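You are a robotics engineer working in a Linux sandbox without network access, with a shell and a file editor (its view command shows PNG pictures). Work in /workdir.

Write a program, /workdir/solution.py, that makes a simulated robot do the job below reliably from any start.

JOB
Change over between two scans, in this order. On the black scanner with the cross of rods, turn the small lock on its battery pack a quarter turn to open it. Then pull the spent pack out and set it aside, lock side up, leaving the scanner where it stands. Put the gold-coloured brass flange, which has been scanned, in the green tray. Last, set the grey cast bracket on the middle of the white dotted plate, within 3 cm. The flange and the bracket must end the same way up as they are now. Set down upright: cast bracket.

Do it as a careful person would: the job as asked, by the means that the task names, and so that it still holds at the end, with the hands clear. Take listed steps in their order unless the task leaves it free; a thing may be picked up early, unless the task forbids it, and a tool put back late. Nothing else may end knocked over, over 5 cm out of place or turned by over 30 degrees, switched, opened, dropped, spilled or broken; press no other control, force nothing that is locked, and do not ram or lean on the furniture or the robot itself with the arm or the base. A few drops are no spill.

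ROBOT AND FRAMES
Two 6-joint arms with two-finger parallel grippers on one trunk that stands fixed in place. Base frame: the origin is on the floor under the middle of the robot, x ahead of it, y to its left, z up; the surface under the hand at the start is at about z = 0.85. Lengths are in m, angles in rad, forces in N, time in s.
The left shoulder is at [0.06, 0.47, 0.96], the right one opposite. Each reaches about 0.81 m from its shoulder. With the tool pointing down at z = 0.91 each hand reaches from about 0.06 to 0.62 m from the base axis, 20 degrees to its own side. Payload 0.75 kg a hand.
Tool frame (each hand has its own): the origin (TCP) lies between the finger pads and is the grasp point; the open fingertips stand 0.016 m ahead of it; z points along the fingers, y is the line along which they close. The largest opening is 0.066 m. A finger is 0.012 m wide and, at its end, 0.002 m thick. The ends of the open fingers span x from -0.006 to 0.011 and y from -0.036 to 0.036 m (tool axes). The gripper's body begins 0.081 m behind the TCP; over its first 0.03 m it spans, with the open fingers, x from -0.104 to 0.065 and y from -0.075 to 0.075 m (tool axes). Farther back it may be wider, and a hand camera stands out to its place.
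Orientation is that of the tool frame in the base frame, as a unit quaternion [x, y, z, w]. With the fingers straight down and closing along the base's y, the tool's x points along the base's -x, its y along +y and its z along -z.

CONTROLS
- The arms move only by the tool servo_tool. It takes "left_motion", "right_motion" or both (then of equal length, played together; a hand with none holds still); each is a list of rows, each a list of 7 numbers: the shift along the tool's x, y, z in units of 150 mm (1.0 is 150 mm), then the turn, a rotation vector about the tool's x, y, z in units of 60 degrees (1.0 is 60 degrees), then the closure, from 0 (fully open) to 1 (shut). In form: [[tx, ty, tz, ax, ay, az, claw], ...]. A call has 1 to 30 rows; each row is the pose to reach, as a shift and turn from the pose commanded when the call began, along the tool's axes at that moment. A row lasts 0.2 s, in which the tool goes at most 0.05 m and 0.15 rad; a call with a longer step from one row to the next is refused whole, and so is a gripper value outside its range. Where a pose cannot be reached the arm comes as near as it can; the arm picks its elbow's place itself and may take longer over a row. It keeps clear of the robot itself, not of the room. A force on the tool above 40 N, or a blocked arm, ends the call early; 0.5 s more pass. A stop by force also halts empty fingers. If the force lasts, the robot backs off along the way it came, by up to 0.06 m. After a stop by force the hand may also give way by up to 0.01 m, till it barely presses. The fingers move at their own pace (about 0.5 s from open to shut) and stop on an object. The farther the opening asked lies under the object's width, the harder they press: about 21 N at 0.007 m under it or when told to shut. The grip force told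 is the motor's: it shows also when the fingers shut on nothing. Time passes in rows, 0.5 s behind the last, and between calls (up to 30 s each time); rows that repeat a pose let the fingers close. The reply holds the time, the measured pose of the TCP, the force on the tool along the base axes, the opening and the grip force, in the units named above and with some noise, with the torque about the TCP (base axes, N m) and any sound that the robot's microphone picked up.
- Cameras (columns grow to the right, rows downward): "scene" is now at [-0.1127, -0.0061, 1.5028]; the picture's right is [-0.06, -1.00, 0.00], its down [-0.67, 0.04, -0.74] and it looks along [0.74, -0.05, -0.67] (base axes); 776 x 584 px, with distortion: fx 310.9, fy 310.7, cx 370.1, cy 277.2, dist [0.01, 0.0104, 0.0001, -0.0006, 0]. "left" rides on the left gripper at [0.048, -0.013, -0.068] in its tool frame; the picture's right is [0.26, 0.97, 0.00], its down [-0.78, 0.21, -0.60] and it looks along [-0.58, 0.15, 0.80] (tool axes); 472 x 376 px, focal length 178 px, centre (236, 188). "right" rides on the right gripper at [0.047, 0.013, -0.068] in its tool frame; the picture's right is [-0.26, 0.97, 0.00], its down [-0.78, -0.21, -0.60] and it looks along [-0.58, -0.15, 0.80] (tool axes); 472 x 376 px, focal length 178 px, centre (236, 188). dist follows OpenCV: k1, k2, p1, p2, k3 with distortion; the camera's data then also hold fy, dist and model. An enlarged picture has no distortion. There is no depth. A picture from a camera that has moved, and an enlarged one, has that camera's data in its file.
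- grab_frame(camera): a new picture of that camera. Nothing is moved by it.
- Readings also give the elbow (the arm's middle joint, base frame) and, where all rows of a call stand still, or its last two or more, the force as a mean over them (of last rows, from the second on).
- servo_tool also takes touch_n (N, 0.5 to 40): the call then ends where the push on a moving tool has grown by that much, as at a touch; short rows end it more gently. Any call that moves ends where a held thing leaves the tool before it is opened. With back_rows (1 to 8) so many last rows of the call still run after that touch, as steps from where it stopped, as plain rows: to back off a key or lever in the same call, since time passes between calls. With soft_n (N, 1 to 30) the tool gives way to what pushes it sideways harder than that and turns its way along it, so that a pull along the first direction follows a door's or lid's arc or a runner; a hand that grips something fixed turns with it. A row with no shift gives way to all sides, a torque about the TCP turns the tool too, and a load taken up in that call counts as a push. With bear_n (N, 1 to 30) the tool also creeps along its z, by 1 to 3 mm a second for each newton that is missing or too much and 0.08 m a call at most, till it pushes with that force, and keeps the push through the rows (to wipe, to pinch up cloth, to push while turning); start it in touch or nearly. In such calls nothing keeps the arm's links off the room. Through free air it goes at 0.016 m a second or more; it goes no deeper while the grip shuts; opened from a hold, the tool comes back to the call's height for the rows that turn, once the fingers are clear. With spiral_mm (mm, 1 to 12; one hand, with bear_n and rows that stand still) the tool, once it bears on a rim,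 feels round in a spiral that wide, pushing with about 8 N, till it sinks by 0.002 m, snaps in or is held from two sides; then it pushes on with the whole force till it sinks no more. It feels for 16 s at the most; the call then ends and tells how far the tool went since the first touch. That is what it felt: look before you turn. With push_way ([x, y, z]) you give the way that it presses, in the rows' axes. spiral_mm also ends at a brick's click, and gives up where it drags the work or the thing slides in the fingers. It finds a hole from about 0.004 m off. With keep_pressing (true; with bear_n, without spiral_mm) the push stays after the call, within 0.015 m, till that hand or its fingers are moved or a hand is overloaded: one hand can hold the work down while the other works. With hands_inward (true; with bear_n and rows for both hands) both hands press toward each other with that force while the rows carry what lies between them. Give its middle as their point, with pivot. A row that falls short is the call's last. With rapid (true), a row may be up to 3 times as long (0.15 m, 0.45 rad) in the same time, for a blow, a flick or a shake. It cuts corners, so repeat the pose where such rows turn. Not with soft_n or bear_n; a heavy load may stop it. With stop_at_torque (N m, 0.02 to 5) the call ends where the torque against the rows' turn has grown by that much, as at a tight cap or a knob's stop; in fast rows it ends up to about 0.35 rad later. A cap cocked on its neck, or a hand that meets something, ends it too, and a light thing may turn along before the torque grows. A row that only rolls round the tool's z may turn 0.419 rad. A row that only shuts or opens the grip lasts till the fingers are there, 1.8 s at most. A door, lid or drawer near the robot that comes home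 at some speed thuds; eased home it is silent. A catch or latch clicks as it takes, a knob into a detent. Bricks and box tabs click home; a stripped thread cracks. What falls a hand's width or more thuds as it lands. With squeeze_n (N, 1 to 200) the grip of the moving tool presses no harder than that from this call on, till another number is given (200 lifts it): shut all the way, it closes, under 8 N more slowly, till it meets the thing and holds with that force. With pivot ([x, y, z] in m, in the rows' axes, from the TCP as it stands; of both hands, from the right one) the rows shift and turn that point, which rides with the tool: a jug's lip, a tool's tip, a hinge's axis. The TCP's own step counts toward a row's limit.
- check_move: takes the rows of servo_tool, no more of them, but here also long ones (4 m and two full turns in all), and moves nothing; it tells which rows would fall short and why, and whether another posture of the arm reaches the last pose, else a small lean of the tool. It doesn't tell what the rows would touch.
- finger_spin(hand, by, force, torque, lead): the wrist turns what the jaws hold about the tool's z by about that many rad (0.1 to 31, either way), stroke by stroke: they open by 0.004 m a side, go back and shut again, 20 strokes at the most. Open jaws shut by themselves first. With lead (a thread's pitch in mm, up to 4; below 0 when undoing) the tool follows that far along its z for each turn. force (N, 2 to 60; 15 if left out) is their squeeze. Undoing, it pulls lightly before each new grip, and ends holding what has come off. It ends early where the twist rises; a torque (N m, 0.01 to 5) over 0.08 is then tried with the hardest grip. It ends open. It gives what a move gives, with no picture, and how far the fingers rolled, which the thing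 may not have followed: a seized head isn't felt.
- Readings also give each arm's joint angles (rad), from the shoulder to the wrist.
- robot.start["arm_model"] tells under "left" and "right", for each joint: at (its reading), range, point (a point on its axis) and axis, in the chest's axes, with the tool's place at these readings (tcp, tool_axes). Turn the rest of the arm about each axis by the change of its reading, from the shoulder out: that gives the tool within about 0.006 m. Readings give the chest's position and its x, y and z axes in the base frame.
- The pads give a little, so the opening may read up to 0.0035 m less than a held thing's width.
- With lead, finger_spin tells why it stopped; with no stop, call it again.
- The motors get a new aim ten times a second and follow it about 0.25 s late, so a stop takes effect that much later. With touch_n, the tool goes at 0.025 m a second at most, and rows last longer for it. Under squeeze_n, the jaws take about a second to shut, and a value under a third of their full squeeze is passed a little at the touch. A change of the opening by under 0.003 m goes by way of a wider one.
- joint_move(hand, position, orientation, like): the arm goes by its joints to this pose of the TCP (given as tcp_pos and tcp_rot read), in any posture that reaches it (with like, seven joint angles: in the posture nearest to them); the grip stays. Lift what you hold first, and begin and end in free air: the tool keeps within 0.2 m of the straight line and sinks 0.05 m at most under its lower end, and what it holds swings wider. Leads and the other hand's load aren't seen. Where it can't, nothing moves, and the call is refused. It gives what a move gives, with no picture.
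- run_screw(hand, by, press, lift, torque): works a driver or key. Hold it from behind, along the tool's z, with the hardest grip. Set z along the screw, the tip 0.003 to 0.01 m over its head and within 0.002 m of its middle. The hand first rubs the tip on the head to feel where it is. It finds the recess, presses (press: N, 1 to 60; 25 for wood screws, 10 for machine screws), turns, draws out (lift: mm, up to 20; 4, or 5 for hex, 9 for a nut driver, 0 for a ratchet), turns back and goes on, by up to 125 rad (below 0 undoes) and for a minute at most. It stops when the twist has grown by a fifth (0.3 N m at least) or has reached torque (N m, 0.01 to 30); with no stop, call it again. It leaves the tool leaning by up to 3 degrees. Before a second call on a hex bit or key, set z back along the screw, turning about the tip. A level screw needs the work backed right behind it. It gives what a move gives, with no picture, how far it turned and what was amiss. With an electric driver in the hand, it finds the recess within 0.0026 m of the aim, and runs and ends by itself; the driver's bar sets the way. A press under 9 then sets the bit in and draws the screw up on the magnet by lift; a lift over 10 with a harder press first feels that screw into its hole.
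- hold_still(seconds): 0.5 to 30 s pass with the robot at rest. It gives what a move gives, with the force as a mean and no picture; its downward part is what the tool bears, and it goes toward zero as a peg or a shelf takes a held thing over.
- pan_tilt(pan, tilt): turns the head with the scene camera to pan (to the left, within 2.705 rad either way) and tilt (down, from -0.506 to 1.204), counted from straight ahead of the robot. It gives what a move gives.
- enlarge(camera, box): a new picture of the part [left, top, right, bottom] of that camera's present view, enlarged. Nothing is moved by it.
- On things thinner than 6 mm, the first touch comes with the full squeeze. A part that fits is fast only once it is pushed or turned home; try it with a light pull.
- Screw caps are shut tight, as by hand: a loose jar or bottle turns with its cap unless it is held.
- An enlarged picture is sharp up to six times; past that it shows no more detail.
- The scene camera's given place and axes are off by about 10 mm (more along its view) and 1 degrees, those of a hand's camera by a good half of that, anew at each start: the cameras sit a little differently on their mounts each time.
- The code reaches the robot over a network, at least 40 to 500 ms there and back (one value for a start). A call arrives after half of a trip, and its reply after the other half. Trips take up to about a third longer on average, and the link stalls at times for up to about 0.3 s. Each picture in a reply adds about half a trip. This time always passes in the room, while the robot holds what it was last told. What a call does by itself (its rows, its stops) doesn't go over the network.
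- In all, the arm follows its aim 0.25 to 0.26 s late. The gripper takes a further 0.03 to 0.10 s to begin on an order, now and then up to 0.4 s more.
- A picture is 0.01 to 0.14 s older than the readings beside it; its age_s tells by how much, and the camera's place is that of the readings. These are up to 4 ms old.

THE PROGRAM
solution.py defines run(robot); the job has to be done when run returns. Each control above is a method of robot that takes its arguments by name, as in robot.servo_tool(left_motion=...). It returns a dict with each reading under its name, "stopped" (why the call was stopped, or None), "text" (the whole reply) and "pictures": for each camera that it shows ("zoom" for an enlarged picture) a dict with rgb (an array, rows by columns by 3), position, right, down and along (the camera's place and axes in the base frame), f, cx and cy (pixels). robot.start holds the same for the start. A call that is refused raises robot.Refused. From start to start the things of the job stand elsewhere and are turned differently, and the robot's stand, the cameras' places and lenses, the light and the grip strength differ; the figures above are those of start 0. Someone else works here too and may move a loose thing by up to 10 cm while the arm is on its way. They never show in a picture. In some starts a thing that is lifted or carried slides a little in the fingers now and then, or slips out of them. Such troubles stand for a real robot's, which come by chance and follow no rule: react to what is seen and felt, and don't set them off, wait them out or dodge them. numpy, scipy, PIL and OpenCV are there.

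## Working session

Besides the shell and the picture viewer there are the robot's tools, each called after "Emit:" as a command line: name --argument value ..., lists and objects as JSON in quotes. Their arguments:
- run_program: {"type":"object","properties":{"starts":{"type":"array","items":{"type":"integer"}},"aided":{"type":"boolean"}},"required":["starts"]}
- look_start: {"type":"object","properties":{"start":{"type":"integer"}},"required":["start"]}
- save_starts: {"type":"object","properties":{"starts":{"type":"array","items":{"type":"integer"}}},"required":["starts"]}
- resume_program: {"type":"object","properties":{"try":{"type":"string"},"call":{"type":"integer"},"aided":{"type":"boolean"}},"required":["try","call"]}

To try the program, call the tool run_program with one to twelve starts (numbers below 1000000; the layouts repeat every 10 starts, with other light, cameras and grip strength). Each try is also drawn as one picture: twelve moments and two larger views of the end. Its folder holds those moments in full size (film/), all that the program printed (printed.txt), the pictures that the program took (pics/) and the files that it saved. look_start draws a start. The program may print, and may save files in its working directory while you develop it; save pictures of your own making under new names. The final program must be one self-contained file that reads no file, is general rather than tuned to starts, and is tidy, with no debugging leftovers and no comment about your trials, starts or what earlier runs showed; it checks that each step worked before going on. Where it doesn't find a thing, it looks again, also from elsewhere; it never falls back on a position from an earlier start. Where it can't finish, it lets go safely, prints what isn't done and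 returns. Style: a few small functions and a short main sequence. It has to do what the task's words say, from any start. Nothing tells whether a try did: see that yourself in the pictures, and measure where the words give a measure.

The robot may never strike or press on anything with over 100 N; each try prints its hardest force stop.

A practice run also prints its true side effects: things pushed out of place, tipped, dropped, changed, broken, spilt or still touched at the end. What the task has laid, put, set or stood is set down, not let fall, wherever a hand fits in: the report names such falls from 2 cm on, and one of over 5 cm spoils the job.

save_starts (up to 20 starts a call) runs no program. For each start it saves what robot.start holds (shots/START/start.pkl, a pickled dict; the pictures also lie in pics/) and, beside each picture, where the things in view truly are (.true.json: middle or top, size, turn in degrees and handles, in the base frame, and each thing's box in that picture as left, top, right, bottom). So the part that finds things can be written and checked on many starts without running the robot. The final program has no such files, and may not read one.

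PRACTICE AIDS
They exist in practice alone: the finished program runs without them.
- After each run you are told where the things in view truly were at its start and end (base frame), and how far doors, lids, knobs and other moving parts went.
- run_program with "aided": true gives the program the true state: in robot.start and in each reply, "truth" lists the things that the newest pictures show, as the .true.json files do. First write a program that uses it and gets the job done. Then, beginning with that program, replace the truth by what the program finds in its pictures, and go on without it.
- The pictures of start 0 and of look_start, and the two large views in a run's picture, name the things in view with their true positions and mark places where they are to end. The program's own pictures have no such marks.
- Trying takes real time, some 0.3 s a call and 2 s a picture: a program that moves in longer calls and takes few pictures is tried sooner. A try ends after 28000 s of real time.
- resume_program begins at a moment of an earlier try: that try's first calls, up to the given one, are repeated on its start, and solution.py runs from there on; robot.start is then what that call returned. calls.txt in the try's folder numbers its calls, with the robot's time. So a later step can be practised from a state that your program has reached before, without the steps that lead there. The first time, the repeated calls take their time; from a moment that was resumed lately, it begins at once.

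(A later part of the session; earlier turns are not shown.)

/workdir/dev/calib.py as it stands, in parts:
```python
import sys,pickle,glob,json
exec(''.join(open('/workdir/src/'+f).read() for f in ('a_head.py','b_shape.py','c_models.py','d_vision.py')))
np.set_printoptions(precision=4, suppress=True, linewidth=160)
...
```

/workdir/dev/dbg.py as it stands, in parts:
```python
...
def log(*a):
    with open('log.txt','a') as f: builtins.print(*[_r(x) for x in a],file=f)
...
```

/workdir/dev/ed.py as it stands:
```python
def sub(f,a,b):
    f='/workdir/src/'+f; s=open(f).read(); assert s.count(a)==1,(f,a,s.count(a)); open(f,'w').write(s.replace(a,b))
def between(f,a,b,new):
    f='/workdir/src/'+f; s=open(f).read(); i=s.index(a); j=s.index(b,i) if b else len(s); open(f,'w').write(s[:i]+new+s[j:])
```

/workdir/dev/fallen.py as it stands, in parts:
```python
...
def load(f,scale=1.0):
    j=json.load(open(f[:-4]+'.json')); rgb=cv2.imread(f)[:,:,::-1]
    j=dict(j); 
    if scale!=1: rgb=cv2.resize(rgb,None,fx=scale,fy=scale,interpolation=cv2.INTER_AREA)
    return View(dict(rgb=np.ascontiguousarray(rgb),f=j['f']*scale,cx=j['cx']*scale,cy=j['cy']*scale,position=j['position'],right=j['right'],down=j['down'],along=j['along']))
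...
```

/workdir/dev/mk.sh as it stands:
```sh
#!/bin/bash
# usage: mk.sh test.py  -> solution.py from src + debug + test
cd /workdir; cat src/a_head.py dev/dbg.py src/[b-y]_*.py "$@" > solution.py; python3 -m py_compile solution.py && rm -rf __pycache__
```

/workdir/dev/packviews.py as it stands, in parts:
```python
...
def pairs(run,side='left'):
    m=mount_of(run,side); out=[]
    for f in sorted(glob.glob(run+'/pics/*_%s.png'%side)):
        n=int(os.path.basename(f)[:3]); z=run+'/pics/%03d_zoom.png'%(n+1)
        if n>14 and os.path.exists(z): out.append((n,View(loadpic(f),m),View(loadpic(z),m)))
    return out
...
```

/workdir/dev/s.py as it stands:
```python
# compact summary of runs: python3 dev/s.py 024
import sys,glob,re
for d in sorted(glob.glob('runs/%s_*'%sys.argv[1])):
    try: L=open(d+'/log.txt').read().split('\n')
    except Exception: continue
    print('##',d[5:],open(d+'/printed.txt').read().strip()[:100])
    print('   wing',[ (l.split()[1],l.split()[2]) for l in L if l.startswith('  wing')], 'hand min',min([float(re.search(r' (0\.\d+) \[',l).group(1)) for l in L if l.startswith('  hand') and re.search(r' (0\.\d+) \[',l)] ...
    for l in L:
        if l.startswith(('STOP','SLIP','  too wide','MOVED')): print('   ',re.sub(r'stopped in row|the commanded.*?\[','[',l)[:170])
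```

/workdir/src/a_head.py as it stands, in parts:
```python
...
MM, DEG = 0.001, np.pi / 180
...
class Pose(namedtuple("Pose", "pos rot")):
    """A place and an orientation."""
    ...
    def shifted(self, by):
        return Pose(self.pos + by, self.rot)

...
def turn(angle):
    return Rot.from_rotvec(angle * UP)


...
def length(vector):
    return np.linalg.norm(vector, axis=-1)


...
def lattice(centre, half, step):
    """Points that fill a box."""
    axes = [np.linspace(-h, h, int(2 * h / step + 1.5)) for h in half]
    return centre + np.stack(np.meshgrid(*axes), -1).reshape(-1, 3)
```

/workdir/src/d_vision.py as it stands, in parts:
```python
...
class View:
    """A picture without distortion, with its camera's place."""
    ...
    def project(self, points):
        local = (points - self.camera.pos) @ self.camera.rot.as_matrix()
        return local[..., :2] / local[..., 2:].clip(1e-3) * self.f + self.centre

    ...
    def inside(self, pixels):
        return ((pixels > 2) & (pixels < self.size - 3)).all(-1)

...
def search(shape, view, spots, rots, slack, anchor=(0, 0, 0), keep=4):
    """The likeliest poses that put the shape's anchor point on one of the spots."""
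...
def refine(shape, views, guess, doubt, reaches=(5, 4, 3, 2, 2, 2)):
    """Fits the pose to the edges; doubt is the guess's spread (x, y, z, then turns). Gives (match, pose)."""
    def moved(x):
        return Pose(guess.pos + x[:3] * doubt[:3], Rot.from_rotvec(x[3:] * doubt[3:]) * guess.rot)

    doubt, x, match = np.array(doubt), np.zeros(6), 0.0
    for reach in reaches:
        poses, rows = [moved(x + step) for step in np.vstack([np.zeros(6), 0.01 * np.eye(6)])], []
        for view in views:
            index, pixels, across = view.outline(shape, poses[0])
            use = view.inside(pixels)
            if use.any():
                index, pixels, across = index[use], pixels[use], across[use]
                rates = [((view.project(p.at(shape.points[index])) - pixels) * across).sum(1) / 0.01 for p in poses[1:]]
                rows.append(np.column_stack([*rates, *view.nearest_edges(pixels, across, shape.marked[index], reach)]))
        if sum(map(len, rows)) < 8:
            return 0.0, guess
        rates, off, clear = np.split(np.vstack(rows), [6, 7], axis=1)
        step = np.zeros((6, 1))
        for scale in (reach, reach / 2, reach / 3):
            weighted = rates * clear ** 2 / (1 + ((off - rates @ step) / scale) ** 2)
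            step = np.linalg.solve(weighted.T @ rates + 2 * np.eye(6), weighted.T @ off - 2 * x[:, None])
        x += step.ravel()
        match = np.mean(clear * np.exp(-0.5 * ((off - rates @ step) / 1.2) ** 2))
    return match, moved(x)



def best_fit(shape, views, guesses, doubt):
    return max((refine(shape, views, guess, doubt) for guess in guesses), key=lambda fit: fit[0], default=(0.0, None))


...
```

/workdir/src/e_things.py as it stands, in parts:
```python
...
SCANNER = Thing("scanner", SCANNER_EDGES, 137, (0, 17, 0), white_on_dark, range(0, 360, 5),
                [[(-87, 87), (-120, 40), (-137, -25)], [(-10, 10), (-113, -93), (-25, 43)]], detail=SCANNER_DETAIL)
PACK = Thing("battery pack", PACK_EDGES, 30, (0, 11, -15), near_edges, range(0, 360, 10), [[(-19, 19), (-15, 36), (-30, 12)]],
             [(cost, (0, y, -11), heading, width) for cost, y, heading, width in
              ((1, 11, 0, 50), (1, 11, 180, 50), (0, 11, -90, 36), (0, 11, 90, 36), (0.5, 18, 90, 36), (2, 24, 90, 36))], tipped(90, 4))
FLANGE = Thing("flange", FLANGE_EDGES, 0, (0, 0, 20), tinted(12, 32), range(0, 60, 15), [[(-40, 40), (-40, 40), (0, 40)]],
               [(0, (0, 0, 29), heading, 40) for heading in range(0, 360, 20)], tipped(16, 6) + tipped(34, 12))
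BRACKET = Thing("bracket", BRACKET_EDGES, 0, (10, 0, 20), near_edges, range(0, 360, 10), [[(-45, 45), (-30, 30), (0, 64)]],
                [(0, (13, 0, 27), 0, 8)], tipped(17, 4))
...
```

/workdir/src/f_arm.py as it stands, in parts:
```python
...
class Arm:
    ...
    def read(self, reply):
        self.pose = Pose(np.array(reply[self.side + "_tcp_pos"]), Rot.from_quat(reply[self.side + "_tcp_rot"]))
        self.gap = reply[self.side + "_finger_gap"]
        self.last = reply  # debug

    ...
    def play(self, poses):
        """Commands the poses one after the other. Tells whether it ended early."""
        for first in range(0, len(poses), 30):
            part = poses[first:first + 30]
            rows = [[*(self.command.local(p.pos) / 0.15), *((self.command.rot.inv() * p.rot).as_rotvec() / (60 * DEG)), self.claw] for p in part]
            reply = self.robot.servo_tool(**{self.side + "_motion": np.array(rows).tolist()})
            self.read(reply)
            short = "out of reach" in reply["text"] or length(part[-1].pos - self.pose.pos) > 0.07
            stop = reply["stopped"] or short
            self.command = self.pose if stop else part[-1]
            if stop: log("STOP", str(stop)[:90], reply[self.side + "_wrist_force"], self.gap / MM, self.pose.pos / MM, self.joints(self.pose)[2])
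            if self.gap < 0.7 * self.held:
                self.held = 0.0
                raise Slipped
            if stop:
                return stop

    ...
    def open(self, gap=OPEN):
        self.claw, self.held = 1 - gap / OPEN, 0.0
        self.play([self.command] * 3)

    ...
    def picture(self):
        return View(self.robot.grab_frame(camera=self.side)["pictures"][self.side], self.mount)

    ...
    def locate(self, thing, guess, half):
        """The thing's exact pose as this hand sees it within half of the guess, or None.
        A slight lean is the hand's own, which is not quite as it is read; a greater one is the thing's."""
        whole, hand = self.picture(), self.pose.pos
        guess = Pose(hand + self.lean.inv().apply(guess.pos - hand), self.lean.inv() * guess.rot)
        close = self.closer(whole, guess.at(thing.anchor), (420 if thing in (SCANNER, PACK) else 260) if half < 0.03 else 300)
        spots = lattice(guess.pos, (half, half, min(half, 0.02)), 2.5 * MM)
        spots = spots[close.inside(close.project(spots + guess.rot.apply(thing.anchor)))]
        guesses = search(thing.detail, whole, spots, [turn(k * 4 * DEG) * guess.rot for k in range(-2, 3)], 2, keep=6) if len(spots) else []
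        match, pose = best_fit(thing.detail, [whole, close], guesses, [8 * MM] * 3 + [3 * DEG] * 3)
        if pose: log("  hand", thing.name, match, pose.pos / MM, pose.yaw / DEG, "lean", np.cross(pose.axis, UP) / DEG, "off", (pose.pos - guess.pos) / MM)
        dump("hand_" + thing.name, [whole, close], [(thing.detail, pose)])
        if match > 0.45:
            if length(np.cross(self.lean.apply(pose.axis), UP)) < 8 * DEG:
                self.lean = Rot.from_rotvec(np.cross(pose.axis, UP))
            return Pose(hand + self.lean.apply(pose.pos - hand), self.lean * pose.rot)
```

View /workdir/pics/m.png

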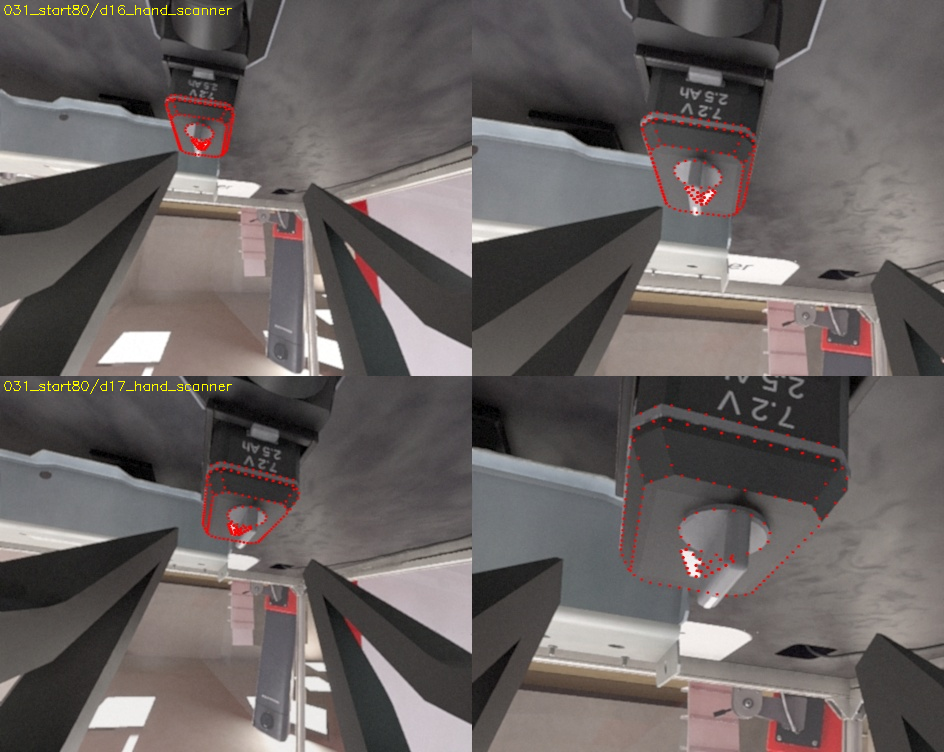

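```bash
cd /workdir && ls runs/031_start80/pics | head -30; cat runs/031_start80/pics/$(ls runs/031_start80/pics | grep zoom.json | head -1) | head -c 700
```

```text
000_left.json
000_left.png
000_right.json
000_right.png
000_scene.json
000_scene.png
005_left.json
005_left.png
006_zoom.json
006_zoom.png
012_right.json
012_right.png
013_zoom.json
013_zoom.png
020_scene.json
020_scene.png
021_zoom.json
021_zoom.png
022_zoom.json
022_zoom.png
023_zoom.json
023_zoom.png
029_zoom.json
029_zoom.png
030_left.json
030_left.png
031_zoom.json
031_zoom.png
037_left.json
037_left.png
{"position": [0.1702, 0.2844, 1.1244], "right": [0.7381, 0.6449, -0.1986], "down": [0.0779, 0.2108, 0.9744], "along": [0.6702, -0.7346, 0.1054], "f": 319.3, "cx": 238.7, "cy": 195.2, "age_s": 0.095}
```

```bash
cd /workdir && cat > dev/false.py <<'E'
exec(open('dev/off.py').read())
import re, json, os, sys
from PIL import Image
TH={t.name:t for t in (SCANNER,PACK,FLANGE,BRACKET)}
def pic(f):
    d=json.load(open(f[:-4]+'.json')); d['rgb']=np.array(Image.open(f).convert('RGB')); return d
def nums(s): return np.array([float(x) for x in s.split()])
rng=np.random.default_rng(0); res={}
for run in sys.argv[1:]:
    files=sorted(glob.glob(run+'/pics/*.png')); pairs=[(a,b) for a,b in zip(files,files[1:]) if re.search('_(left|right).png',a) and not '/000_' in a and 'zoom' in b]
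    mounts={}; k=0
    for line in open(run+'/log.txt'):
        m=re.match(r'mount (\w+) \[(.*?)\] \[(.*?)\]',line)
        if m: mounts[m[1]]=Pose(nums(m[2])*MM,Rot.from_rotvec(nums(m[3])*DEG))
        if line.startswith('fingers') or line.startswith('  wing'): k+=1
        m=re.match(r'  hand ([a-z ]+) ([\d.]+) \[(.*?)\] (\S+) lean \[(.*?)\]',line)
        if m:
            a,b=pairs[k]; k+=1
            side='left' if 'left' in os.path.basename(a) else 'right'; th=TH[m[1]]
            whole,close=View(pic(a),mounts[side]),View(pic(b),mounts[side])
            lean=Rot.from_rotvec(nums(m[5])*DEG)
            pose=Pose(nums(m[3])*MM,lean.inv()*turn(float(m[4])*DEG))
            out=[]
            for d in (0,0.025,0.04,0.06):
                ang=rng.uniform(0,6.28); g=pose.shifted(d*np.array([np.cos(ang),np.sin(ang),0]))
                spots=lattice(g.pos,(.008,)*3,2.5*MM); spots=spots[close.inside(close.project(spots+g.rot.apply(th.anchor)))]
                gs=search(th.detail,whole,spots,[turn(j*4*DEG)*g.rot for j in range(-2,3)],2,keep=6) if len(spots) else []
                mt,p=best_fit(th.detail,[whole,close],gs,[8*MM]*3+[3*DEG]*3)
                if p: res.setdefault((th.name,bool(length(p.pos-pose.pos)<0.005)),[]).append(round(float(mt),2))
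for k,v in sorted(res.items()): print(k,len(v),sorted(v)[:6] if k[1] else sorted(v)[-10:])
E
timeout 560 python3 dev/false.py runs/031_start8[079] runs/024_start7[1-4]
```

```text
('battery pack', False) 21 [0.21, 0.21, 0.22, 0.22, 0.22, 0.22, 0.25, 0.26, 0.26, 0.26]
('battery pack', True) 7 [0.57, 0.67, 0.7, 0.73, 0.76, 0.77]
('bracket', False) 62 [0.38, 0.39, 0.39, 0.4, 0.41, 0.41, 0.42, 0.45, 0.54, 0.57]
('bracket', True) 22 [0.61, 0.63, 0.64, 0.64, 0.65, 0.65]
('flange', False) 62 [0.28, 0.28, 0.28, 0.28, 0.28, 0.3, 0.3, 0.32, 0.34, 0.35]
('flange', True) 21 [0.67, 0.68, 0.68, 0.69, 0.7, 0.71]
('scanner', False) 102 [0.31, 0.31, 0.31, 0.31, 0.32, 0.32, 0.33, 0.33, 0.36, 0.45]
('scanner', True) 36 [0.41, 0.47, 0.53, 0.58, 0.59, 0.64]
```

```bash
cd /workdir && for t in flange bracket "battery pack" scanner; do echo "$t: $(grep -h "^  hand $t" runs/0[23]*/log.txt | sed "s/  hand $t //" | cut -d' ' -f1 | sort -n | head -12 | tr '\n' ' ')"; done; for t in tray plate; do echo "$t: $(grep -h "^  head $t" runs/0[23]*/log.txt | sed "s/  head $t //" | cut -d' ' -f1 | sort -n | uniq -c | awk '{printf "%s:%s ",$2,$1}')"; done
```

```text
flange: 0.36 0.6 0.67 0.68 0.68 0.68 0.68 0.69 0.69 0.7 0.7 0.71 
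bracket: 0.37 0.58 0.61 0.62 0.63 0.64 0.64 0.64 0.64 0.65 0.65 0.66 
battery pack: 0.28 0.58 0.62 0.67 0.67 0.67 0.67 0.67 0.68 0.68 0.68 0.69 
scanner: 0.47 0.53 0.54 0.58 0.58 0.58 0.58 0.59 0.6 0.6 0.6 0.61 
tray: 0.26:1 0.32:1 0.33:1 0.34:2 0.35:3 0.36:3 0.37:4 0.38:1 0.39:3 0.4:3 0.41:2 0.42:1 0.43:1 0.47:1 0.5:1 0.51:2 0.52:2 0.53:1 0.56:2 0.57:6 0.58:2 0.59:2 0.61:6 0.62:13 0.63:16 0.64:5 0.65:4 0.66:2 0.69:1 0.7:8 0.71:10 0.72:3 
plate: 0.16:1 0.19:1 0.22:3 0.23:1 0.27:1 0.28:5 0.29:4 0.3:9 0.31:5 0.32:3 0.33:5 0.34:5 0.35:5 0.37:3 0.38:3 0.39:3 0.4:5 0.41:6 0.42:1 0.43:3 0.44:4 0.45:3 0.46:4 0.47:4 0.48:2 0.49:2 0.5:6 0.51:6 0.52:6 0.53:6 0.54:6 0.55:16 0.56:11 0.57:2 0.58:1 0.63:1 0.64:1 0.71:1 0.73:1 0.74:3 0.75:1 0.76:1 0.78:4 0.81:1 
```

```bash
cd /workdir && grep -n -B4 -A6 -E "^  hand (flange 0.36|bracket 0.37|battery pack 0.28)" runs/0[23]*/log.txt | grep -v -- '->' | cut -c1-170; for r in runs/02[04]* runs/031*; do echo "$r $(grep -A3 'setting the pack' $r/log.txt >/dev/null; awk '/setting the pack/,/plan grip/' $r/log.txt | grep 'head plate' | awk '{printf "%s ",$3}')"; done
```

```text
runs/020_start60/log.txt-62-  settle [-0.3 -0.8  1.5] [-2.2 -4.4 -0.3]
runs/020_start60/log.txt-63-  lowered [ 3.7 -2.7 -8.1] [-1.1, 3.3, 13.9]
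runs/020_start60/log.txt-64-  lowered [ 3.7 -2.7 -8.5] [2.8, 3.8, 17.3]
runs/020_start60/log.txt-65-   opened t 228.2 pos [515.9 260.1 881.3] F [2.7, 1.4, 3.4] gap 66.1 0.1
runs/020_start60/log.txt:66:  hand battery pack 0.28 [527.7 274.9 894.6] -114.42 lean [ 4.2  2.4 -0. ] off [22.1 11.2 16. ]
runs/020_start60/log.txt-68-  head battery pack 0.35 [498.1 268.2 878.8] -116.73
runs/020_start60/log.txt-70-  head battery pack 0.73 [493.3 259.4 891.2] -116.47
runs/020_start60/log.txt-72-===== putting the flange in the tray 236.5 43.2
--
runs/024_start76/log.txt-175-STOP stopped in row 3 (right hand): the force on the tool passed its limit at 63 N (the reading [-0.3, -0.9, 3.0] 66.1 [ 370.3 -304.7  868.8]
runs/024_start76/log.txt-176-STOP stopped in row 3 (right hand): the force on the tool passed its limit at 50 N (the reading [-0.5, -0.2, 1.8] 66.1 [ 370.7 -305.   868.8]
runs/024_start76/log.txt-177-STOP stopped in row 3 (right hand): the force on the tool passed its limit at 60 N (the reading [-2.6, -2.1, 2.6] 66.1 [ 371.3 -305.2  868.8]
runs/024_start76/log.txt-178-  settle [-76.8 -57.6 -47.4] [-5.2 -2.9 -4.9]
runs/024_start76/log.txt:179:  hand bracket 0.37 [ 453.5 -252.3  847.1] 136.43 lean [ 3.  -0.7  0. ] off [ 3.8 -2.7  1.8]
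runs/024_start76/log.txt-181-STOP stopped in row 3 (right hand): the force on the tool passed its limit at 48 N (the reading [-0.8, 0.0, 3.1] 65.7 [ 371.7 -305.1  868.9] 
runs/024_start76/log.txt-182-STOP stopped in row 3 (right hand): the force on the tool passed its limit at 53 N (the reading [-1.6, 0.0, 1.8] 66.1 [ 372.2 -305.4  868.5] 
runs/024_start76/log.txt-183-STOP stopped in row 3 (right hand): the force on the tool passed its limit at 64 N (the reading [-2.1, -2.3, 4.0] 66.1 [ 372.4 -305.4  868.5]
runs/024_start76/log.txt-184-STOP stopped in row 3 (right hand): the force on the tool passed its limit at 48 N (the reading [-0.8, -0.5, 2.1] 66.1 [ 373.  -305.3  868.8]
runs/024_start76/log.txt-185-STOP stopped in row 3 (right hand): the force on the tool passed its limit at 64 N (the reading [-3.0, -1.6, 2.9] 66.1 [ 373.2 -305.3  868.8]
--
runs/024_start79/log.txt-94-  settle [0.5 2.2 4.7] [ 2.2 -2.6  0.7]
runs/024_start79/log.txt-95-  lowered [ 1.3  2.1 -1.5] [2.4, 2.2, 13.4]
runs/024_start79/log.txt-96-   opened t 214.2 pos [459.4 -31.5 901. ] F [6.1, 7.2, 1.6] gap 65.5 0.1
runs/024_start79/log.txt:97:  hand flange 0.36 [466.3 -24.3 855.6] 63.39 lean [ 6.4  5.2 -0. ] off [7.  3.8 5.3]
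runs/024_start79/log.txt-99-  head flange 0.22 [457.2 -29.2 855.9] 68.11
runs/024_start79/log.txt-101-  head flange 0.36 [469.  -27.7 856.5] 11.68
runs/024_start79/log.txt-103-  head flange 0.21 [548.7 -79.8 853.1] -4.14
runs/020_start60 0.56 0.43 
runs/020_start61 0.53 0.38 0.28 
runs/020_start62 0.55 0.44 0.33 
runs/020_start64 0.53 0.47 0.4 
runs/020_start66 0.57 0.32 
runs/020_start67 0.55 0.3 0.29 
runs/020_start68 0.56 0.45 0.41 
runs/020_start69 0.56 0.4 0.31 
runs/024_start70 0.56 0.47 0.4 
runs/024_start71 0.56 0.44 0.33 
runs/024_start72 0.55 0.49 0.41 
runs/024_start73 0.53 0.31 0.29 
runs/024_start74 0.55 0.28 
runs/024_start76 0.56 0.28 
runs/024_start79 0.55 0.3 0.3 
runs/031_start80 0.53 0.43 
runs/031_start87 0.55 0.48 
runs/031_start89 0.56 0.31 0.3 
```

```bash
cd /workdir && python3 - <<'E'
exec(open('dev/ed.py').read())
sub('f_arm.py','''        whole, hand = self.picture(), self.pose.pos
''','''        whole, hand, small = self.picture(), self.pose.pos, thing in (SCANNER, PACK)
''')
sub('f_arm.py','(420 if thing in (SCANNER, PACK) else 260)','(420 if small else 260)')
sub('f_arm.py','''        if match > 0.45:
            if length(np.cross(self.lean''','''        if match > (0.39 if small else 0.5):  # the lock's wing may hide the letter
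            if length(np.cross(self.lean''')
sub('f_arm.py','''if stop: log("STOP", str(stop)[:90],''','''if stop: log("STOP", str(stop)[:90] if reply["stopped"] else reply["text"][:400],''')
sub('d_vision.py','''    return match, moved(x)



''','''    return match, moved(x)


''')
E
cat > dev/final.py <<'E'
# builds the clean solution.py from src (without the logging lines)
import glob, re, py_compile, shutil
text = ''.join(open(f).read() for f in sorted(glob.glob('/workdir/src/[a-y]_*.py')))
lines = [l for l in text.split('\n') if not re.match(r'\s*(if \w+: )?(log|dump|state)\(', l) and '# debug' not in l]
open('/workdir/solution.py', 'w').write('\n'.join(lines))
py_compile.compile('/workdir/solution.py', doraise=True); shutil.rmtree('/workdir/__pycache__', ignore_errors=True)
print(len(lines), 'lines; longest', max(map(len, lines)), '; over 120:', sum(len(l) > 120 for l in lines))
E
python3 dev/final.py; python3 -m pyflakes solution.py 2>&1 | head; dev/mk.sh
```

```text
984 lines; longest 183 ; over 120: 36
python3.13: No module named pyflakes
```

Emit:
run_program --starts '[81,82,83,84,85,88,90,96,99,106]'

```text
start 81: the program ran to its end; ended at 319 s after 158 calls; force stops 0; side effects: none; picture: runs/032_start81/film.png
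truly, at the start (base frame, m): scanner battery lock middle [0.604, 0.372, 0.992], turned to 0.0 degrees (shut 0.0, open 90.0); laser scanner middle [0.6, 0.332, 0.939], turned -6.0 degrees; brass flange middle [0.54, -0.09, 0.886], turned 0.0 degrees; pass tray top [0.383, 0.128, 0.854], turned 9.0 degrees; cast bracket middle [0.33, -0.141, 0.882], turned -63.0 degrees; calibration plate middle [0.54, -0.09, 0.858], turned 0.0 degrees; upright monitor middle [0.54, 0.661, 1.185], turned 0.0 degrees; scan button middle [0.622, -0.6, 0.904], slid to -0.0 (shut 0.0, open 0.003); clear button middle [0.622, -0.645, 0.904], slid to -0.0 (shut 0.0, open 0.003)
truly, at the end (base frame, m): scanner battery lock middle [0.467, 0.374, 0.885], turned to 90.0 degrees (shut 0.0, open 90.0); laser scanner middle [0.601, 0.331, 0.939], turned -4.0 degrees; brass flange middle [0.355, 0.115, 0.874], turned 20.0 degrees; pass tray top [0.383, 0.128, 0.854], turned 9.0 degrees; cast bracket middle [0.543, -0.087, 0.898], turned 38.0 degrees; calibration plate middle [0.54, -0.09, 0.858], turned 0.0 degrees; parts tray middle [0.383, 0.128, 0.872], turned 9.0 degrees; battery pack middle [0.47, 0.384, 0.865], turned -16.0 degrees
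truly, parts that move: scanner battery lock turns from 0 (shut) to 90 (open) degrees: 0 at the start, 0 to 90 on the way, 90 at the end; scan button slides from 0 (shut) to 3 (open) mm: -0 at the start, -0 to -0 on the way, -0 at the end; clear button slides from 0 (shut) to 3 (open) mm: -0 at the start, -0 to -0 on the way, -0 at the end; mode dial turns from -55 (shut) to 55 (open) degrees: -55 at the start, -55 to -55 on the way, -55 at the end; print button slides from 0 (shut) to 3 (open) mm: -0 at the start, -0 to -0 on the way, -0 at the end; light button slides from 0 (shut) to 3 (open) mm: -0 at the start, -0 to -0 on the way, -0 at the end; cell top drawer slides from 0 (shut) to 400 (open) mm: 0 at the start, 0 to 0 on the way, 0 at the end
The change-over is done.

start 82: the program ran to its end; ended at 343 s after 164 calls; force stops 0; side effects: none; picture: runs/032_start82/film.png
truly, at the start (base frame, m): scanner battery lock middle [0.614, 0.343, 0.992], turned to 0.0 degrees (shut 0.0, open 90.0); laser scanner middle [0.653, 0.334, 0.939], turned 78.0 degrees; brass flange middle [0.54, -0.19, 0.886], turned 0.0 degrees; pass tray top [0.418, 0.056, 0.854], turned 5.0 degrees; cast bracket middle [0.365, -0.224, 0.882], turned 61.0 degrees; calibration plate middle [0.54, -0.19, 0.858], turned 0.0 degrees; upright monitor middle [0.54, 0.561, 1.185], turned 0.0 degrees; parts tray middle [0.418, 0.056, 0.872], turned 5.0 degrees
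truly, at the end (base frame, m): scanner battery lock middle [0.503, 0.288, 0.885], turned to 87.9 degrees (shut 0.0, open 90.0); laser scanner middle [0.652, 0.339, 0.939], turned 84.0 degrees; brass flange middle [0.386, 0.065, 0.874], turned 17.0 degrees; pass tray top [0.418, 0.056, 0.854], turned 5.0 degrees; cast bracket middle [0.543, -0.188, 0.898], turned 31.0 degrees; calibration plate middle [0.54, -0.19, 0.858], turned 0.0 degrees; upright monitor middle [0.54, 0.561, 1.185], turned 0.0 degrees; battery pack middle [0.493, 0.292, 0.865], turned 68.0 degrees
truly, parts that move: scanner battery lock turns from 0 (shut) to 90 (open) degrees: 0 at the start, 0 to 87.9 on the way, 87.9 at the end; clear button slides from 0 (shut) to 3 (open) mm: -0 at the start, -0 to -0 on the way, -0 at the end; scan button slides from 0 (shut) to 3 (open) mm: -0 at the start, -0 to -0 on the way, -0 at the end; cell top drawer slides from 0 (shut) to 400 (open) mm: 0 at the start, 0 to 0 on the way, 0 at the end
The change-over is done.

start 83: the program ran to its end; ended at 350 s after 190 calls; force stops 0; side effects: none; picture: runs/032_start83/film.png
truly, at the start (base frame, m): scanner battery lock middle [0.586, 0.345, 0.992], turned to 0.0 degrees (shut 0.0, open 90.0); laser scanner middle [0.616, 0.32, 0.939], turned 49.0 degrees; brass flange middle [0.54, -0.09, 0.886], turned 0.0 degrees; pass tray top [0.503, 0.097, 0.854], turned -177.0 degrees; cast bracket middle [0.374, -0.142, 0.882], turned -66.0 degrees; calibration plate middle [0.54, -0.09, 0.858], turned 0.0 degrees; upright monitor middle [0.54, 0.661, 1.185], turned 0.0 degrees; parts tray middle [0.503, 0.097, 0.872], turned -177.0 degrees
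truly, at the end (base frame, m): scanner battery lock middle [0.464, 0.372, 0.885], turned to 90.0 degrees (shut 0.0, open 90.0); laser scanner middle [0.62, 0.327, 0.939], turned 57.0 degrees; brass flange middle [0.471, 0.081, 0.874], turned 10.0 degrees; pass tray top [0.503, 0.097, 0.854], turned -177.0 degrees; cast bracket middle [0.545, -0.089, 0.898], turned 37.0 degrees; calibration plate middle [0.54, -0.09, 0.858], turned 0.0 degrees; battery pack middle [0.453, 0.371, 0.865], turned 96.0 degrees
truly, parts that move: scanner battery lock turns from 0 (shut) to 90 (open) degrees: 0 at the start, 0 to 90 on the way, 90 at the end; clear button slides from 0 (shut) to 3 (open) mm: -0 at the start, -0 to -0 on the way, -0 at the end; print button slides from 0 (shut) to 3 (open) mm: -0 at the start, -0 to -0 on the way, -0 at the end; mode dial turns from -55 (shut) to 55 (open) degrees: -55 at the start, -55 to -55 on the way, -55 at the end; light button slides from 0 (shut) to 3 (open) mm: -0 at the start, -0 to -0 on the way, -0 at the end; scan button slides from 0 (shut) to 3 (open) mm: -0 at the start, -0 to -0 on the way, -0 at the end; cell top drawer slides from 0 (shut) to 400 (open) mm: 0 at the start, 0 to 0 on the way, 0 at the end
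The change-over is done.

start 84: the program ran to its end; ended at 284 s after 170 calls; force stops 0; side effects: none; picture: runs/032_start84/film.png
truly, at the start (base frame, m): scanner battery lock middle [0.589, 0.229, 0.992], turned to 0.0 degrees (shut 0.0, open 90.0); laser scanner middle [0.611, 0.196, 0.939], turned 33.0 degrees; brass flange middle [0.54, -0.19, 0.886], turned 0.0 degrees; pass tray top [0.366, -0.058, 0.854], turned -97.0 degrees; cast bracket middle [0.356, -0.239, 0.882], turned -91.0 degrees; calibration plate middle [0.54, -0.19, 0.858], turned 0.0 degrees; parts tray middle [0.366, -0.058, 0.872], turned -97.0 degrees; upright monitor middle [0.54, 0.561, 1.185], turned 0.0 degrees
truly, at the end (base frame, m): scanner battery lock middle [0.466, 0.251, 0.885], turned to 89.0 degrees (shut 0.0, open 90.0); laser scanner middle [0.612, 0.199, 0.939], turned 38.0 degrees; brass flange middle [0.364, -0.05, 0.874], turned 36.0 degrees; pass tray top [0.366, -0.058, 0.854], turned -97.0 degrees; cast bracket middle [0.544, -0.183, 0.898], turned 27.0 degrees; calibration plate middle [0.54, -0.19, 0.858], turned 0.0 degrees; battery pack middle [0.455, 0.253, 0.865], turned 81.0 degrees; upright monitor middle [0.54, 0.561, 1.185], turned 0.0 degrees
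truly, parts that move: scanner battery lock turns from 0 (shut) to 90 (open) degrees: 0 at the start, 0 to 89 on the way, 89 at the end; scan button slides from 0 (shut) to 3 (open) mm: -0 at the start, -0 to -0 on the way, -0 at the end; clear button slides from 0 (shut) to 3 (open) mm: -0 at the start, -0 to -0 on the way, -0 at the end; cell top drawer slides from 0 (shut) to 400 (open) mm: 0 at the start, 0 to 0 on the way, 0 at the end
The change-over is done.

start 85: the program ran to its end; ended at 308 s after 162 calls; force stops 0; side effects: none; picture: runs/032_start85/film.png
truly, at the start (base frame, m): scanner battery lock middle [0.617, 0.201, 0.992], turned to 0.0 degrees (shut 0.0, open 90.0); laser scanner middle [0.656, 0.209, 0.939], turned 102.0 degrees; brass flange middle [0.54, -0.19, 0.886], turned 0.0 degrees; pass tray top [0.375, 0.005, 0.854], turned -107.0 degrees; cast bracket middle [0.333, -0.206, 0.882], turned 116.0 degrees; calibration plate middle [0.54, -0.19, 0.858], turned 0.0 degrees; upright monitor middle [0.54, 0.561, 1.185], turned 0.0 degrees; parts tray middle [0.375, 0.005, 0.872], turned -107.0 degrees
truly, at the end (base frame, m): scanner battery lock middle [0.508, 0.174, 0.885], turned to 90.0 degrees (shut 0.0, open 90.0); laser scanner middle [0.656, 0.208, 0.939], turned 104.0 degrees; brass flange middle [0.381, -0.019, 0.874], turned 57.0 degrees; pass tray top [0.376, 0.006, 0.854], turned -107.0 degrees; cast bracket middle [0.545, -0.187, 0.898], turned 30.0 degrees; calibration plate middle [0.54, -0.19, 0.858], turned 0.0 degrees; upright monitor middle [0.54, 0.561, 1.185], turned 0.0 degrees
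truly, parts that move: scanner battery lock turns from 0 (shut) to 90 (open) degrees: 0 at the start, 0 to 90 on the way, 90 at the end; scan button slides from 0 (shut) to 3 (open) mm: -0 at the start, -0 to -0 on the way, -0 at the end; clear button slides from 0 (shut) to 3 (open) mm: -0 at the start, -0 to -0 on the way, -0 at the end
The change-over is done.

start 88: the program ran to its end; ended at 306 s after 163 calls; force stops 0; side effects: none; picture: runs/032_start88/film.png
truly, at the start (base frame, m): scanner battery lock middle [0.576, 0.33, 0.992], turned to 0.0 degrees (shut 0.0, open 90.0); laser scanner middle [0.603, 0.3, 0.939], turned 43.0 degrees; brass flange middle [0.54, -0.19, 0.886], turned 0.0 degrees; pass tray top [0.564, 0.017, 0.854], turned -116.0 degrees; cast bracket middle [0.33, -0.32, 0.882], turned 12.0 degrees; calibration plate middle [0.54, -0.19, 0.858], turned 0.0 degrees; upright monitor middle [0.54, 0.561, 1.185], turned 0.0 degrees; parts tray middle [0.564, 0.017, 0.872], turned -116.0 degrees
truly, at the end (base frame, m): scanner battery lock middle [0.464, 0.35, 0.885], turned to 89.2 degrees (shut 0.0, open 90.0); laser scanner middle [0.606, 0.304, 0.939], turned 48.0 degrees; brass flange middle [0.543, -0.019, 0.874], turned 0.0 degrees; pass tray top [0.564, 0.017, 0.854], turned -116.0 degrees; cast bracket middle [0.536, -0.183, 0.898], turned 36.0 degrees; calibration plate middle [0.54, -0.19, 0.858], turned 0.0 degrees; battery pack middle [0.453, 0.349, 0.865], turned 95.0 degrees
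truly, parts that move: scanner battery lock turns from 0 (shut) to 90 (open) degrees: 0 at the start, 0 to 89.2 on the way, 89.2 at the end; scan button slides from 0 (shut) to 3 (open) mm: -0 at the start, -0 to -0 on the way, -0 at the end; clear button slides from 0 (shut) to 3 (open) mm: -0 at the start, -0 to -0 on the way, -0 at the end; cell top drawer slides from 0 (shut) to 400 (open) mm: 0 at the start, 0 to 0 on the way, 0 at the end
The change-over is done.

start 90: the program ran to its end; ended at 264 s after 110 calls; force stops 0; side effects: scanner/cap tipped; picture: runs/032_start90/film.png
truly, at the start (base frame, m): scanner battery lock middle [0.692, 0.276, 0.992], turned to 0.0 degrees (shut 0.0, open 90.0); laser scanner middle [0.652, 0.279, 0.939], turned -94.0 degrees; brass flange middle [0.54, -0.09, 0.886], turned 0.0 degrees; pass tray top [0.395, 0.114, 0.854], turned 167.0 degrees; cast bracket middle [0.376, -0.219, 0.882], turned 174.0 degrees; calibration plate middle [0.54, -0.09, 0.858], turned 0.0 degrees; parts tray middle [0.395, 0.114, 0.872], turned 167.0 degrees; battery pack middle [0.703, 0.275, 0.971], turned -94.0 degrees
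truly, at the end (base frame, m): scanner battery lock middle [0.366, 0.22, 0.868], turned to 90.0 degrees (shut 0.0, open 90.0); laser scanner middle [0.654, 0.279, 0.939], turned -93.0 degrees; brass flange middle [0.54, -0.09, 0.886], turned 0.0 degrees; pass tray top [0.392, 0.108, 0.854], turned 168.0 degrees; cast bracket middle [0.376, -0.219, 0.882], turned 174.0 degrees; calibration plate middle [0.54, -0.09, 0.858], turned 0.0 degrees; battery pack middle [0.382, 0.237, 0.868], turned 83.0 degrees; parts tray middle [0.392, 0.108, 0.872], turned 168.0 degrees
truly, parts that move: scanner battery lock turns from 0 (shut) to 90 (open) degrees: 0 at the start, 0 to 90 on the way, 90 at the end; scan button slides from 0 (shut) to 3 (open) mm: -0 at the start, -0 to -0 on the way, -0 at the end; clear button slides from 0 (shut) to 3 (open) mm: -0 at the start, -0 to -0 on the way, -0 at the end; print button slides from 0 (shut) to 3 (open) mm: -0 at the start, -0 to -0 on the way, -0 at the end; mode dial turns from -55 (shut) to 55 (open) degrees: -55 at the start, -55 to -55 on the way, -55 at the end; light button slides from 0 (shut) to 3 (open) mm: -0 at the start, -0 to -0 on the way, -0 at the end
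Stopped, as the battery pack is out of reach. Not done: setting the pack aside, putting the flange in the tray, setting the bracket on the plate.

start 96: the program ran to its end; ended at 352 s after 203 calls; force stops 0; side effects: none; picture: runs/032_start96/film.png
truly, at the start (base frame, m): scanner battery lock middle [0.669, 0.354, 0.992], turned to 0.0 degrees (shut 0.0, open 90.0); laser scanner middle [0.709, 0.354, 0.939], turned 90.0 degrees; brass flange middle [0.59, -0.14, 0.886], turned 0.0 degrees; pass tray top [0.622, 0.075, 0.854], turned 143.0 degrees; cast bracket middle [0.448, -0.246, 0.882], turned 148.0 degrees; calibration plate middle [0.59, -0.14, 0.858], turned 0.0 degrees; upright monitor middle [0.59, 0.611, 1.185], turned 0.0 degrees
truly, at the end (base frame, m): scanner battery lock middle [0.565, 0.303, 0.885], turned to 90.0 degrees (shut 0.0, open 90.0); laser scanner middle [0.706, 0.355, 0.939], turned 89.0 degrees; brass flange middle [0.597, 0.102, 0.874], turned 25.0 degrees; pass tray top [0.622, 0.075, 0.854], turned 143.0 degrees; cast bracket middle [0.585, -0.131, 0.898], turned 37.0 degrees; calibration plate middle [0.59, -0.14, 0.858], turned 0.0 degrees
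truly, parts that move: scanner battery lock turns from 0 (shut) to 90 (open) degrees: 0 at the start, 0 to 90 on the way, 90 at the end; scan button slides from 0 (shut) to 3 (open) mm: -0 at the start, -0 to -0 on the way, -0 at the end; clear button slides from 0 (shut) to 3 (open) mm: -0 at the start, -0 to -0 on the way, -0 at the end; cell top drawer slides from 0 (shut) to 400 (open) mm: 0 at the start, 0 to 0 on the way, 0 at the end
The change-over is done.

start 99: the program ran to its end; ended at 326 s after 156 calls; force stops 0; side effects: none; picture: runs/032_start99/film.png
truly, at the start (base frame, m): scanner battery lock middle [0.622, 0.292, 0.992], turned to 0.0 degrees (shut 0.0, open 90.0); laser scanner middle [0.661, 0.284, 0.939], turned 79.0 degrees; brass flange middle [0.54, -0.09, 0.886], turned 0.0 degrees; pass tray top [0.414, 0.144, 0.854], turned 41.0 degrees; cast bracket middle [0.425, -0.195, 0.882], turned -2.0 degrees; calibration plate middle [0.54, -0.09, 0.858], turned 0.0 degrees; upright monitor middle [0.54, 0.661, 1.185], turned 0.0 degrees; scan button middle [0.622, -0.6, 0.904], slid to -0.0 (shut 0.0, open 0.003); clear button middle [0.622, -0.645, 0.904], slid to -0.0 (shut 0.0, open 0.003)
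truly, at the end (base frame, m): scanner battery lock middle [0.503, 0.342, 0.885], turned to 90.0 degrees (shut 0.0, open 90.0); laser scanner middle [0.662, 0.287, 0.939], turned 82.0 degrees; brass flange middle [0.396, 0.104, 0.874], turned 43.0 degrees; pass tray top [0.414, 0.144, 0.854], turned 40.0 degrees; cast bracket middle [0.549, -0.089, 0.898], turned 39.0 degrees; calibration plate middle [0.54, -0.09, 0.858], turned 0.0 degrees; parts tray middle [0.414, 0.144, 0.872], turned 40.0 degrees; battery pack middle [0.493, 0.338, 0.865], turned 112.0 degrees
truly, parts that move: scanner battery lock turns from 0 (shut) to 90 (open) degrees: 0 at the start, 0 to 90 on the way, 90 at the end; scan button slides from 0 (shut) to 3 (open) mm: -0 at the start, -0 to -0 on the way, -0 at the end; clear button slides from 0 (shut) to 3 (open) mm: -0 at the start, -0 to -0 on the way, -0 at the end; mode dial turns from -55 (shut) to 55 (open) degrees: -55 at the start, -55 to -55 on the way, -55 at the end; print button slides from 0 (shut) to 3 (open) mm: -0 at the start, -0 to -0 on the way, -0 at the end; light button slides from 0 (shut) to 3 (open) mm: -0 at the start, -0 to -0 on the way, -0 at the end; cell top drawer slides from 0 (shut) to 400 (open) mm: 0 at the start, 0 to 0 on the way, 0 at the end
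The change-over is done.

start 106: the program ran to its end; ended at 362 s after 194 calls; force stops 0; side effects: none; picture: runs/032_start106/film.png
truly, at the start (base frame, m): scanner battery lock middle [0.669, 0.354, 0.992], turned to 0.0 degrees (shut 0.0, open 90.0); laser scanner middle [0.709, 0.354, 0.939], turned 90.0 degrees; brass flange middle [0.59, -0.14, 0.886], turned 0.0 degrees; pass tray top [0.622, 0.075, 0.854], turned 143.0 degrees; cast bracket middle [0.448, -0.246, 0.882], turned 148.0 degrees; calibration plate middle [0.59, -0.14, 0.858], turned 0.0 degrees; upright monitor middle [0.591, 0.616, 1.185], turned -4.0 degrees
truly, at the end (base frame, m): scanner battery lock middle [0.564, 0.304, 0.885], turned to 90.0 degrees (shut 0.0, open 90.0); laser scanner middle [0.71, 0.354, 0.939], turned 89.0 degrees; brass flange middle [0.594, 0.094, 0.874], turned 25.0 degrees; pass tray top [0.622, 0.075, 0.854], turned 143.0 degrees; cast bracket middle [0.602, -0.139, 0.898], turned 37.0 degrees; calibration plate middle [0.59, -0.14, 0.858], turned 0.0 degrees
truly, parts that move: scanner battery lock turns from 0 (shut) to 90 (open) degrees: 0 at the start, 0 to 90 on the way, 90 at the end; scan button slides from 0 (shut) to 3 (open) mm: -0 at the start, -0 to -0 on the way, -0 at the end; clear button slides from 0 (shut) to 3 (open) mm: -0 at the start, -0 to -0 on the way, -0 at the end; cell top drawer slides from 0 (shut) to 400 (open) mm: 0 at the start, 0 to 0 on the way, 0 at the end
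The change-over is done.
```

```bash
cd /workdir && python3 dev/s.py 032 | cut -c1-330; echo; grep -v -- '    ->' runs/032_start90/log.txt | sed -n '/setting the pack/,$p' | cut -c1-170
```

```text
## 032_start106 The change-over is done.
   wing [('0.55', '-0.32'), ('0.64', '90.3')] hand min 0.64 takes ['batt', 'flan', 'flan', 'brac', 'brac']
## 032_start81 The change-over is done.
   wing [('0.58', '-0.27'), ('0.67', '89.81')] hand min 0.61 takes ['batt', 'flan', 'brac']
## 032_start82 The change-over is done.
   wing [('0.54', '0.66'), ('0.57', '88.18')] hand min 0.62 takes ['batt', 'flan', 'brac']
## 032_start83 The change-over is done.
   wing [('0.55', '0.08'), ('0.6', '85.27'), ('0.57', '84.42'), ('0.65', '90.4')] hand min 0.63 takes ['batt', 'flan', 'brac']
## 032_start84 The change-over is done.
   wing [('0.49', '0.16'), ('0.52', '89.74')] hand min 0.62 takes ['batt', 'flan', 'flan', 'brac']
## 032_start85 The change-over is done.
   wing [('0.55', '0.79'), ('0.56', '88.55')] hand min 0.62 takes ['batt', 'flan', 'brac']
## 032_start88 The change-over is done.
   wing [('0.53', '0.47'), ('0.6', '89.69')] hand min 0.61 takes ['batt', 'flan', 'brac', 'brac']
## 032_start90 Stopped, as the battery pack is out of reach. Not done: setting the pack aside, putting the flange i
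   wing [('0.55', '-0.22'), ('0.58', '89.33')] hand min 0.56 takes ['batt']
    STOP [ 3 (left hand): the held thing left the tool; [-3.6, 2.5, -3.0] 0.0 [ 511.2  266.6 1091.7] 1.39
    SLIPPED battery pack
## 032_start96 The change-over is done.
   wing [('0.52', '0.47'), ('0.66', '90.21')] hand min 0.63 takes ['batt', 'flan', 'flan', 'flan', 'brac', 'brac']
## 032_start99 The change-over is done.
   wing [('0.55', '0.16'), ('0.64', '90.39')] hand min 0.6 takes ['batt', 'flan', 'brac']

===== setting the pack aside 100.5 36.2
  head tray 0.63 [411.2 119.6 844.2] 167.43 tilt 0.16
  head plate 0.53 [553.1 -85.4 846.9] -0.24 tilt 0.64
  head plate 0.47 [553.9 -85.7 846.2] 179.84 tilt 0.68
  head plate 0.4 [568.7 -85.9 844.9] -0.09 tilt 1.5
  head flange 0.76 [550.8 -85.1 865.4] 59.94 tilt 0.24
  head bracket 0.73 [ 393.8 -216.3  841.6] 173.38 tilt 0.75
  head scanner 0.27 [697.1 276.9 989.5] -87.35 tilt 1.27
  head scanner 0.75 [707.2 282.1 982.6] -93.61 tilt 0.42
plan grip battery pack 15.99 ['left', 42.0, -3.61, 36.0, 4.26, 577.78]
  head scanner 0.72 [706.9 282.  982.8] -93.62 tilt 0.38
  hand scanner 0.56 [695.7 271.9 993.1] -88.07 lean [ 4.   3.1 -0. ] off [-6.2 -4.7  4.9]
  head mount [-0.1 -0.5 -0.1]
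plan grip battery pack 16.3 ['left', 39.0, 2.03, 36.0, 5.99, 587.36]
  settle [-0.1 -1.2  3.4] [-0.3 -0.6 -0.2]
  hand scanner 0.57 [695.5 271.1 990.9] -88.26 lean [ 3.7  2.7 -0. ] off [ 0.6 -1.8  0.1]
  settle [-1.1 -0.6  2.6] [0.3 0.5 0.1]
  settle [-0.4  1.8  1.4] [0.1 0.7 0.7]
   gripped t 189.3 pos [708.2 273.  990. ] F [20.5, -7.9, 1.9] gap 35.6 32.9
   lifted t 191.8 pos [ 704.1  275.1 1006.3] F [29.2, -10.7, 1.2] gap 35.6 33.2
carry battery pack 6.3 [500. 270. 880.] rise 207.69 clear 32.82
  settle [-1.1  0.3  0.1] [-0.   0.3 -0. ]
  carried [-0.7  1.6  7.6]
STOP stopped in row 3 (left hand): the held thing left the tool; the commanded pose is now the  [-3.6, 2.5, -3.0] 0.0 [ 511.2  266.6 1091.7] 1.39
SLIPPED battery pack
  head battery pack 0.21 [698.3 274.4 990.3] -88.67 tilt 3.92
  head battery pack 0.35 [672.2 319.1 886. ] 104.81 tilt 7.63
  head battery pack 0.33 [761.  317.8 890.6] -68.72 tilt 4.67
  head battery pack 0.31 [812.4 320.9 883.4] -92.51 tilt 17.94
  head battery pack 0.69 [383.6 230.4 859.4] -76.91 tilt 89.43
  head battery pack 0.56 [405.  225.  859.4] 101.4 tilt 89.46
  head battery pack 0.46 [588.  -54.2 853.2] 89.04 tilt 96.94
plan grip battery pack inf None
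```

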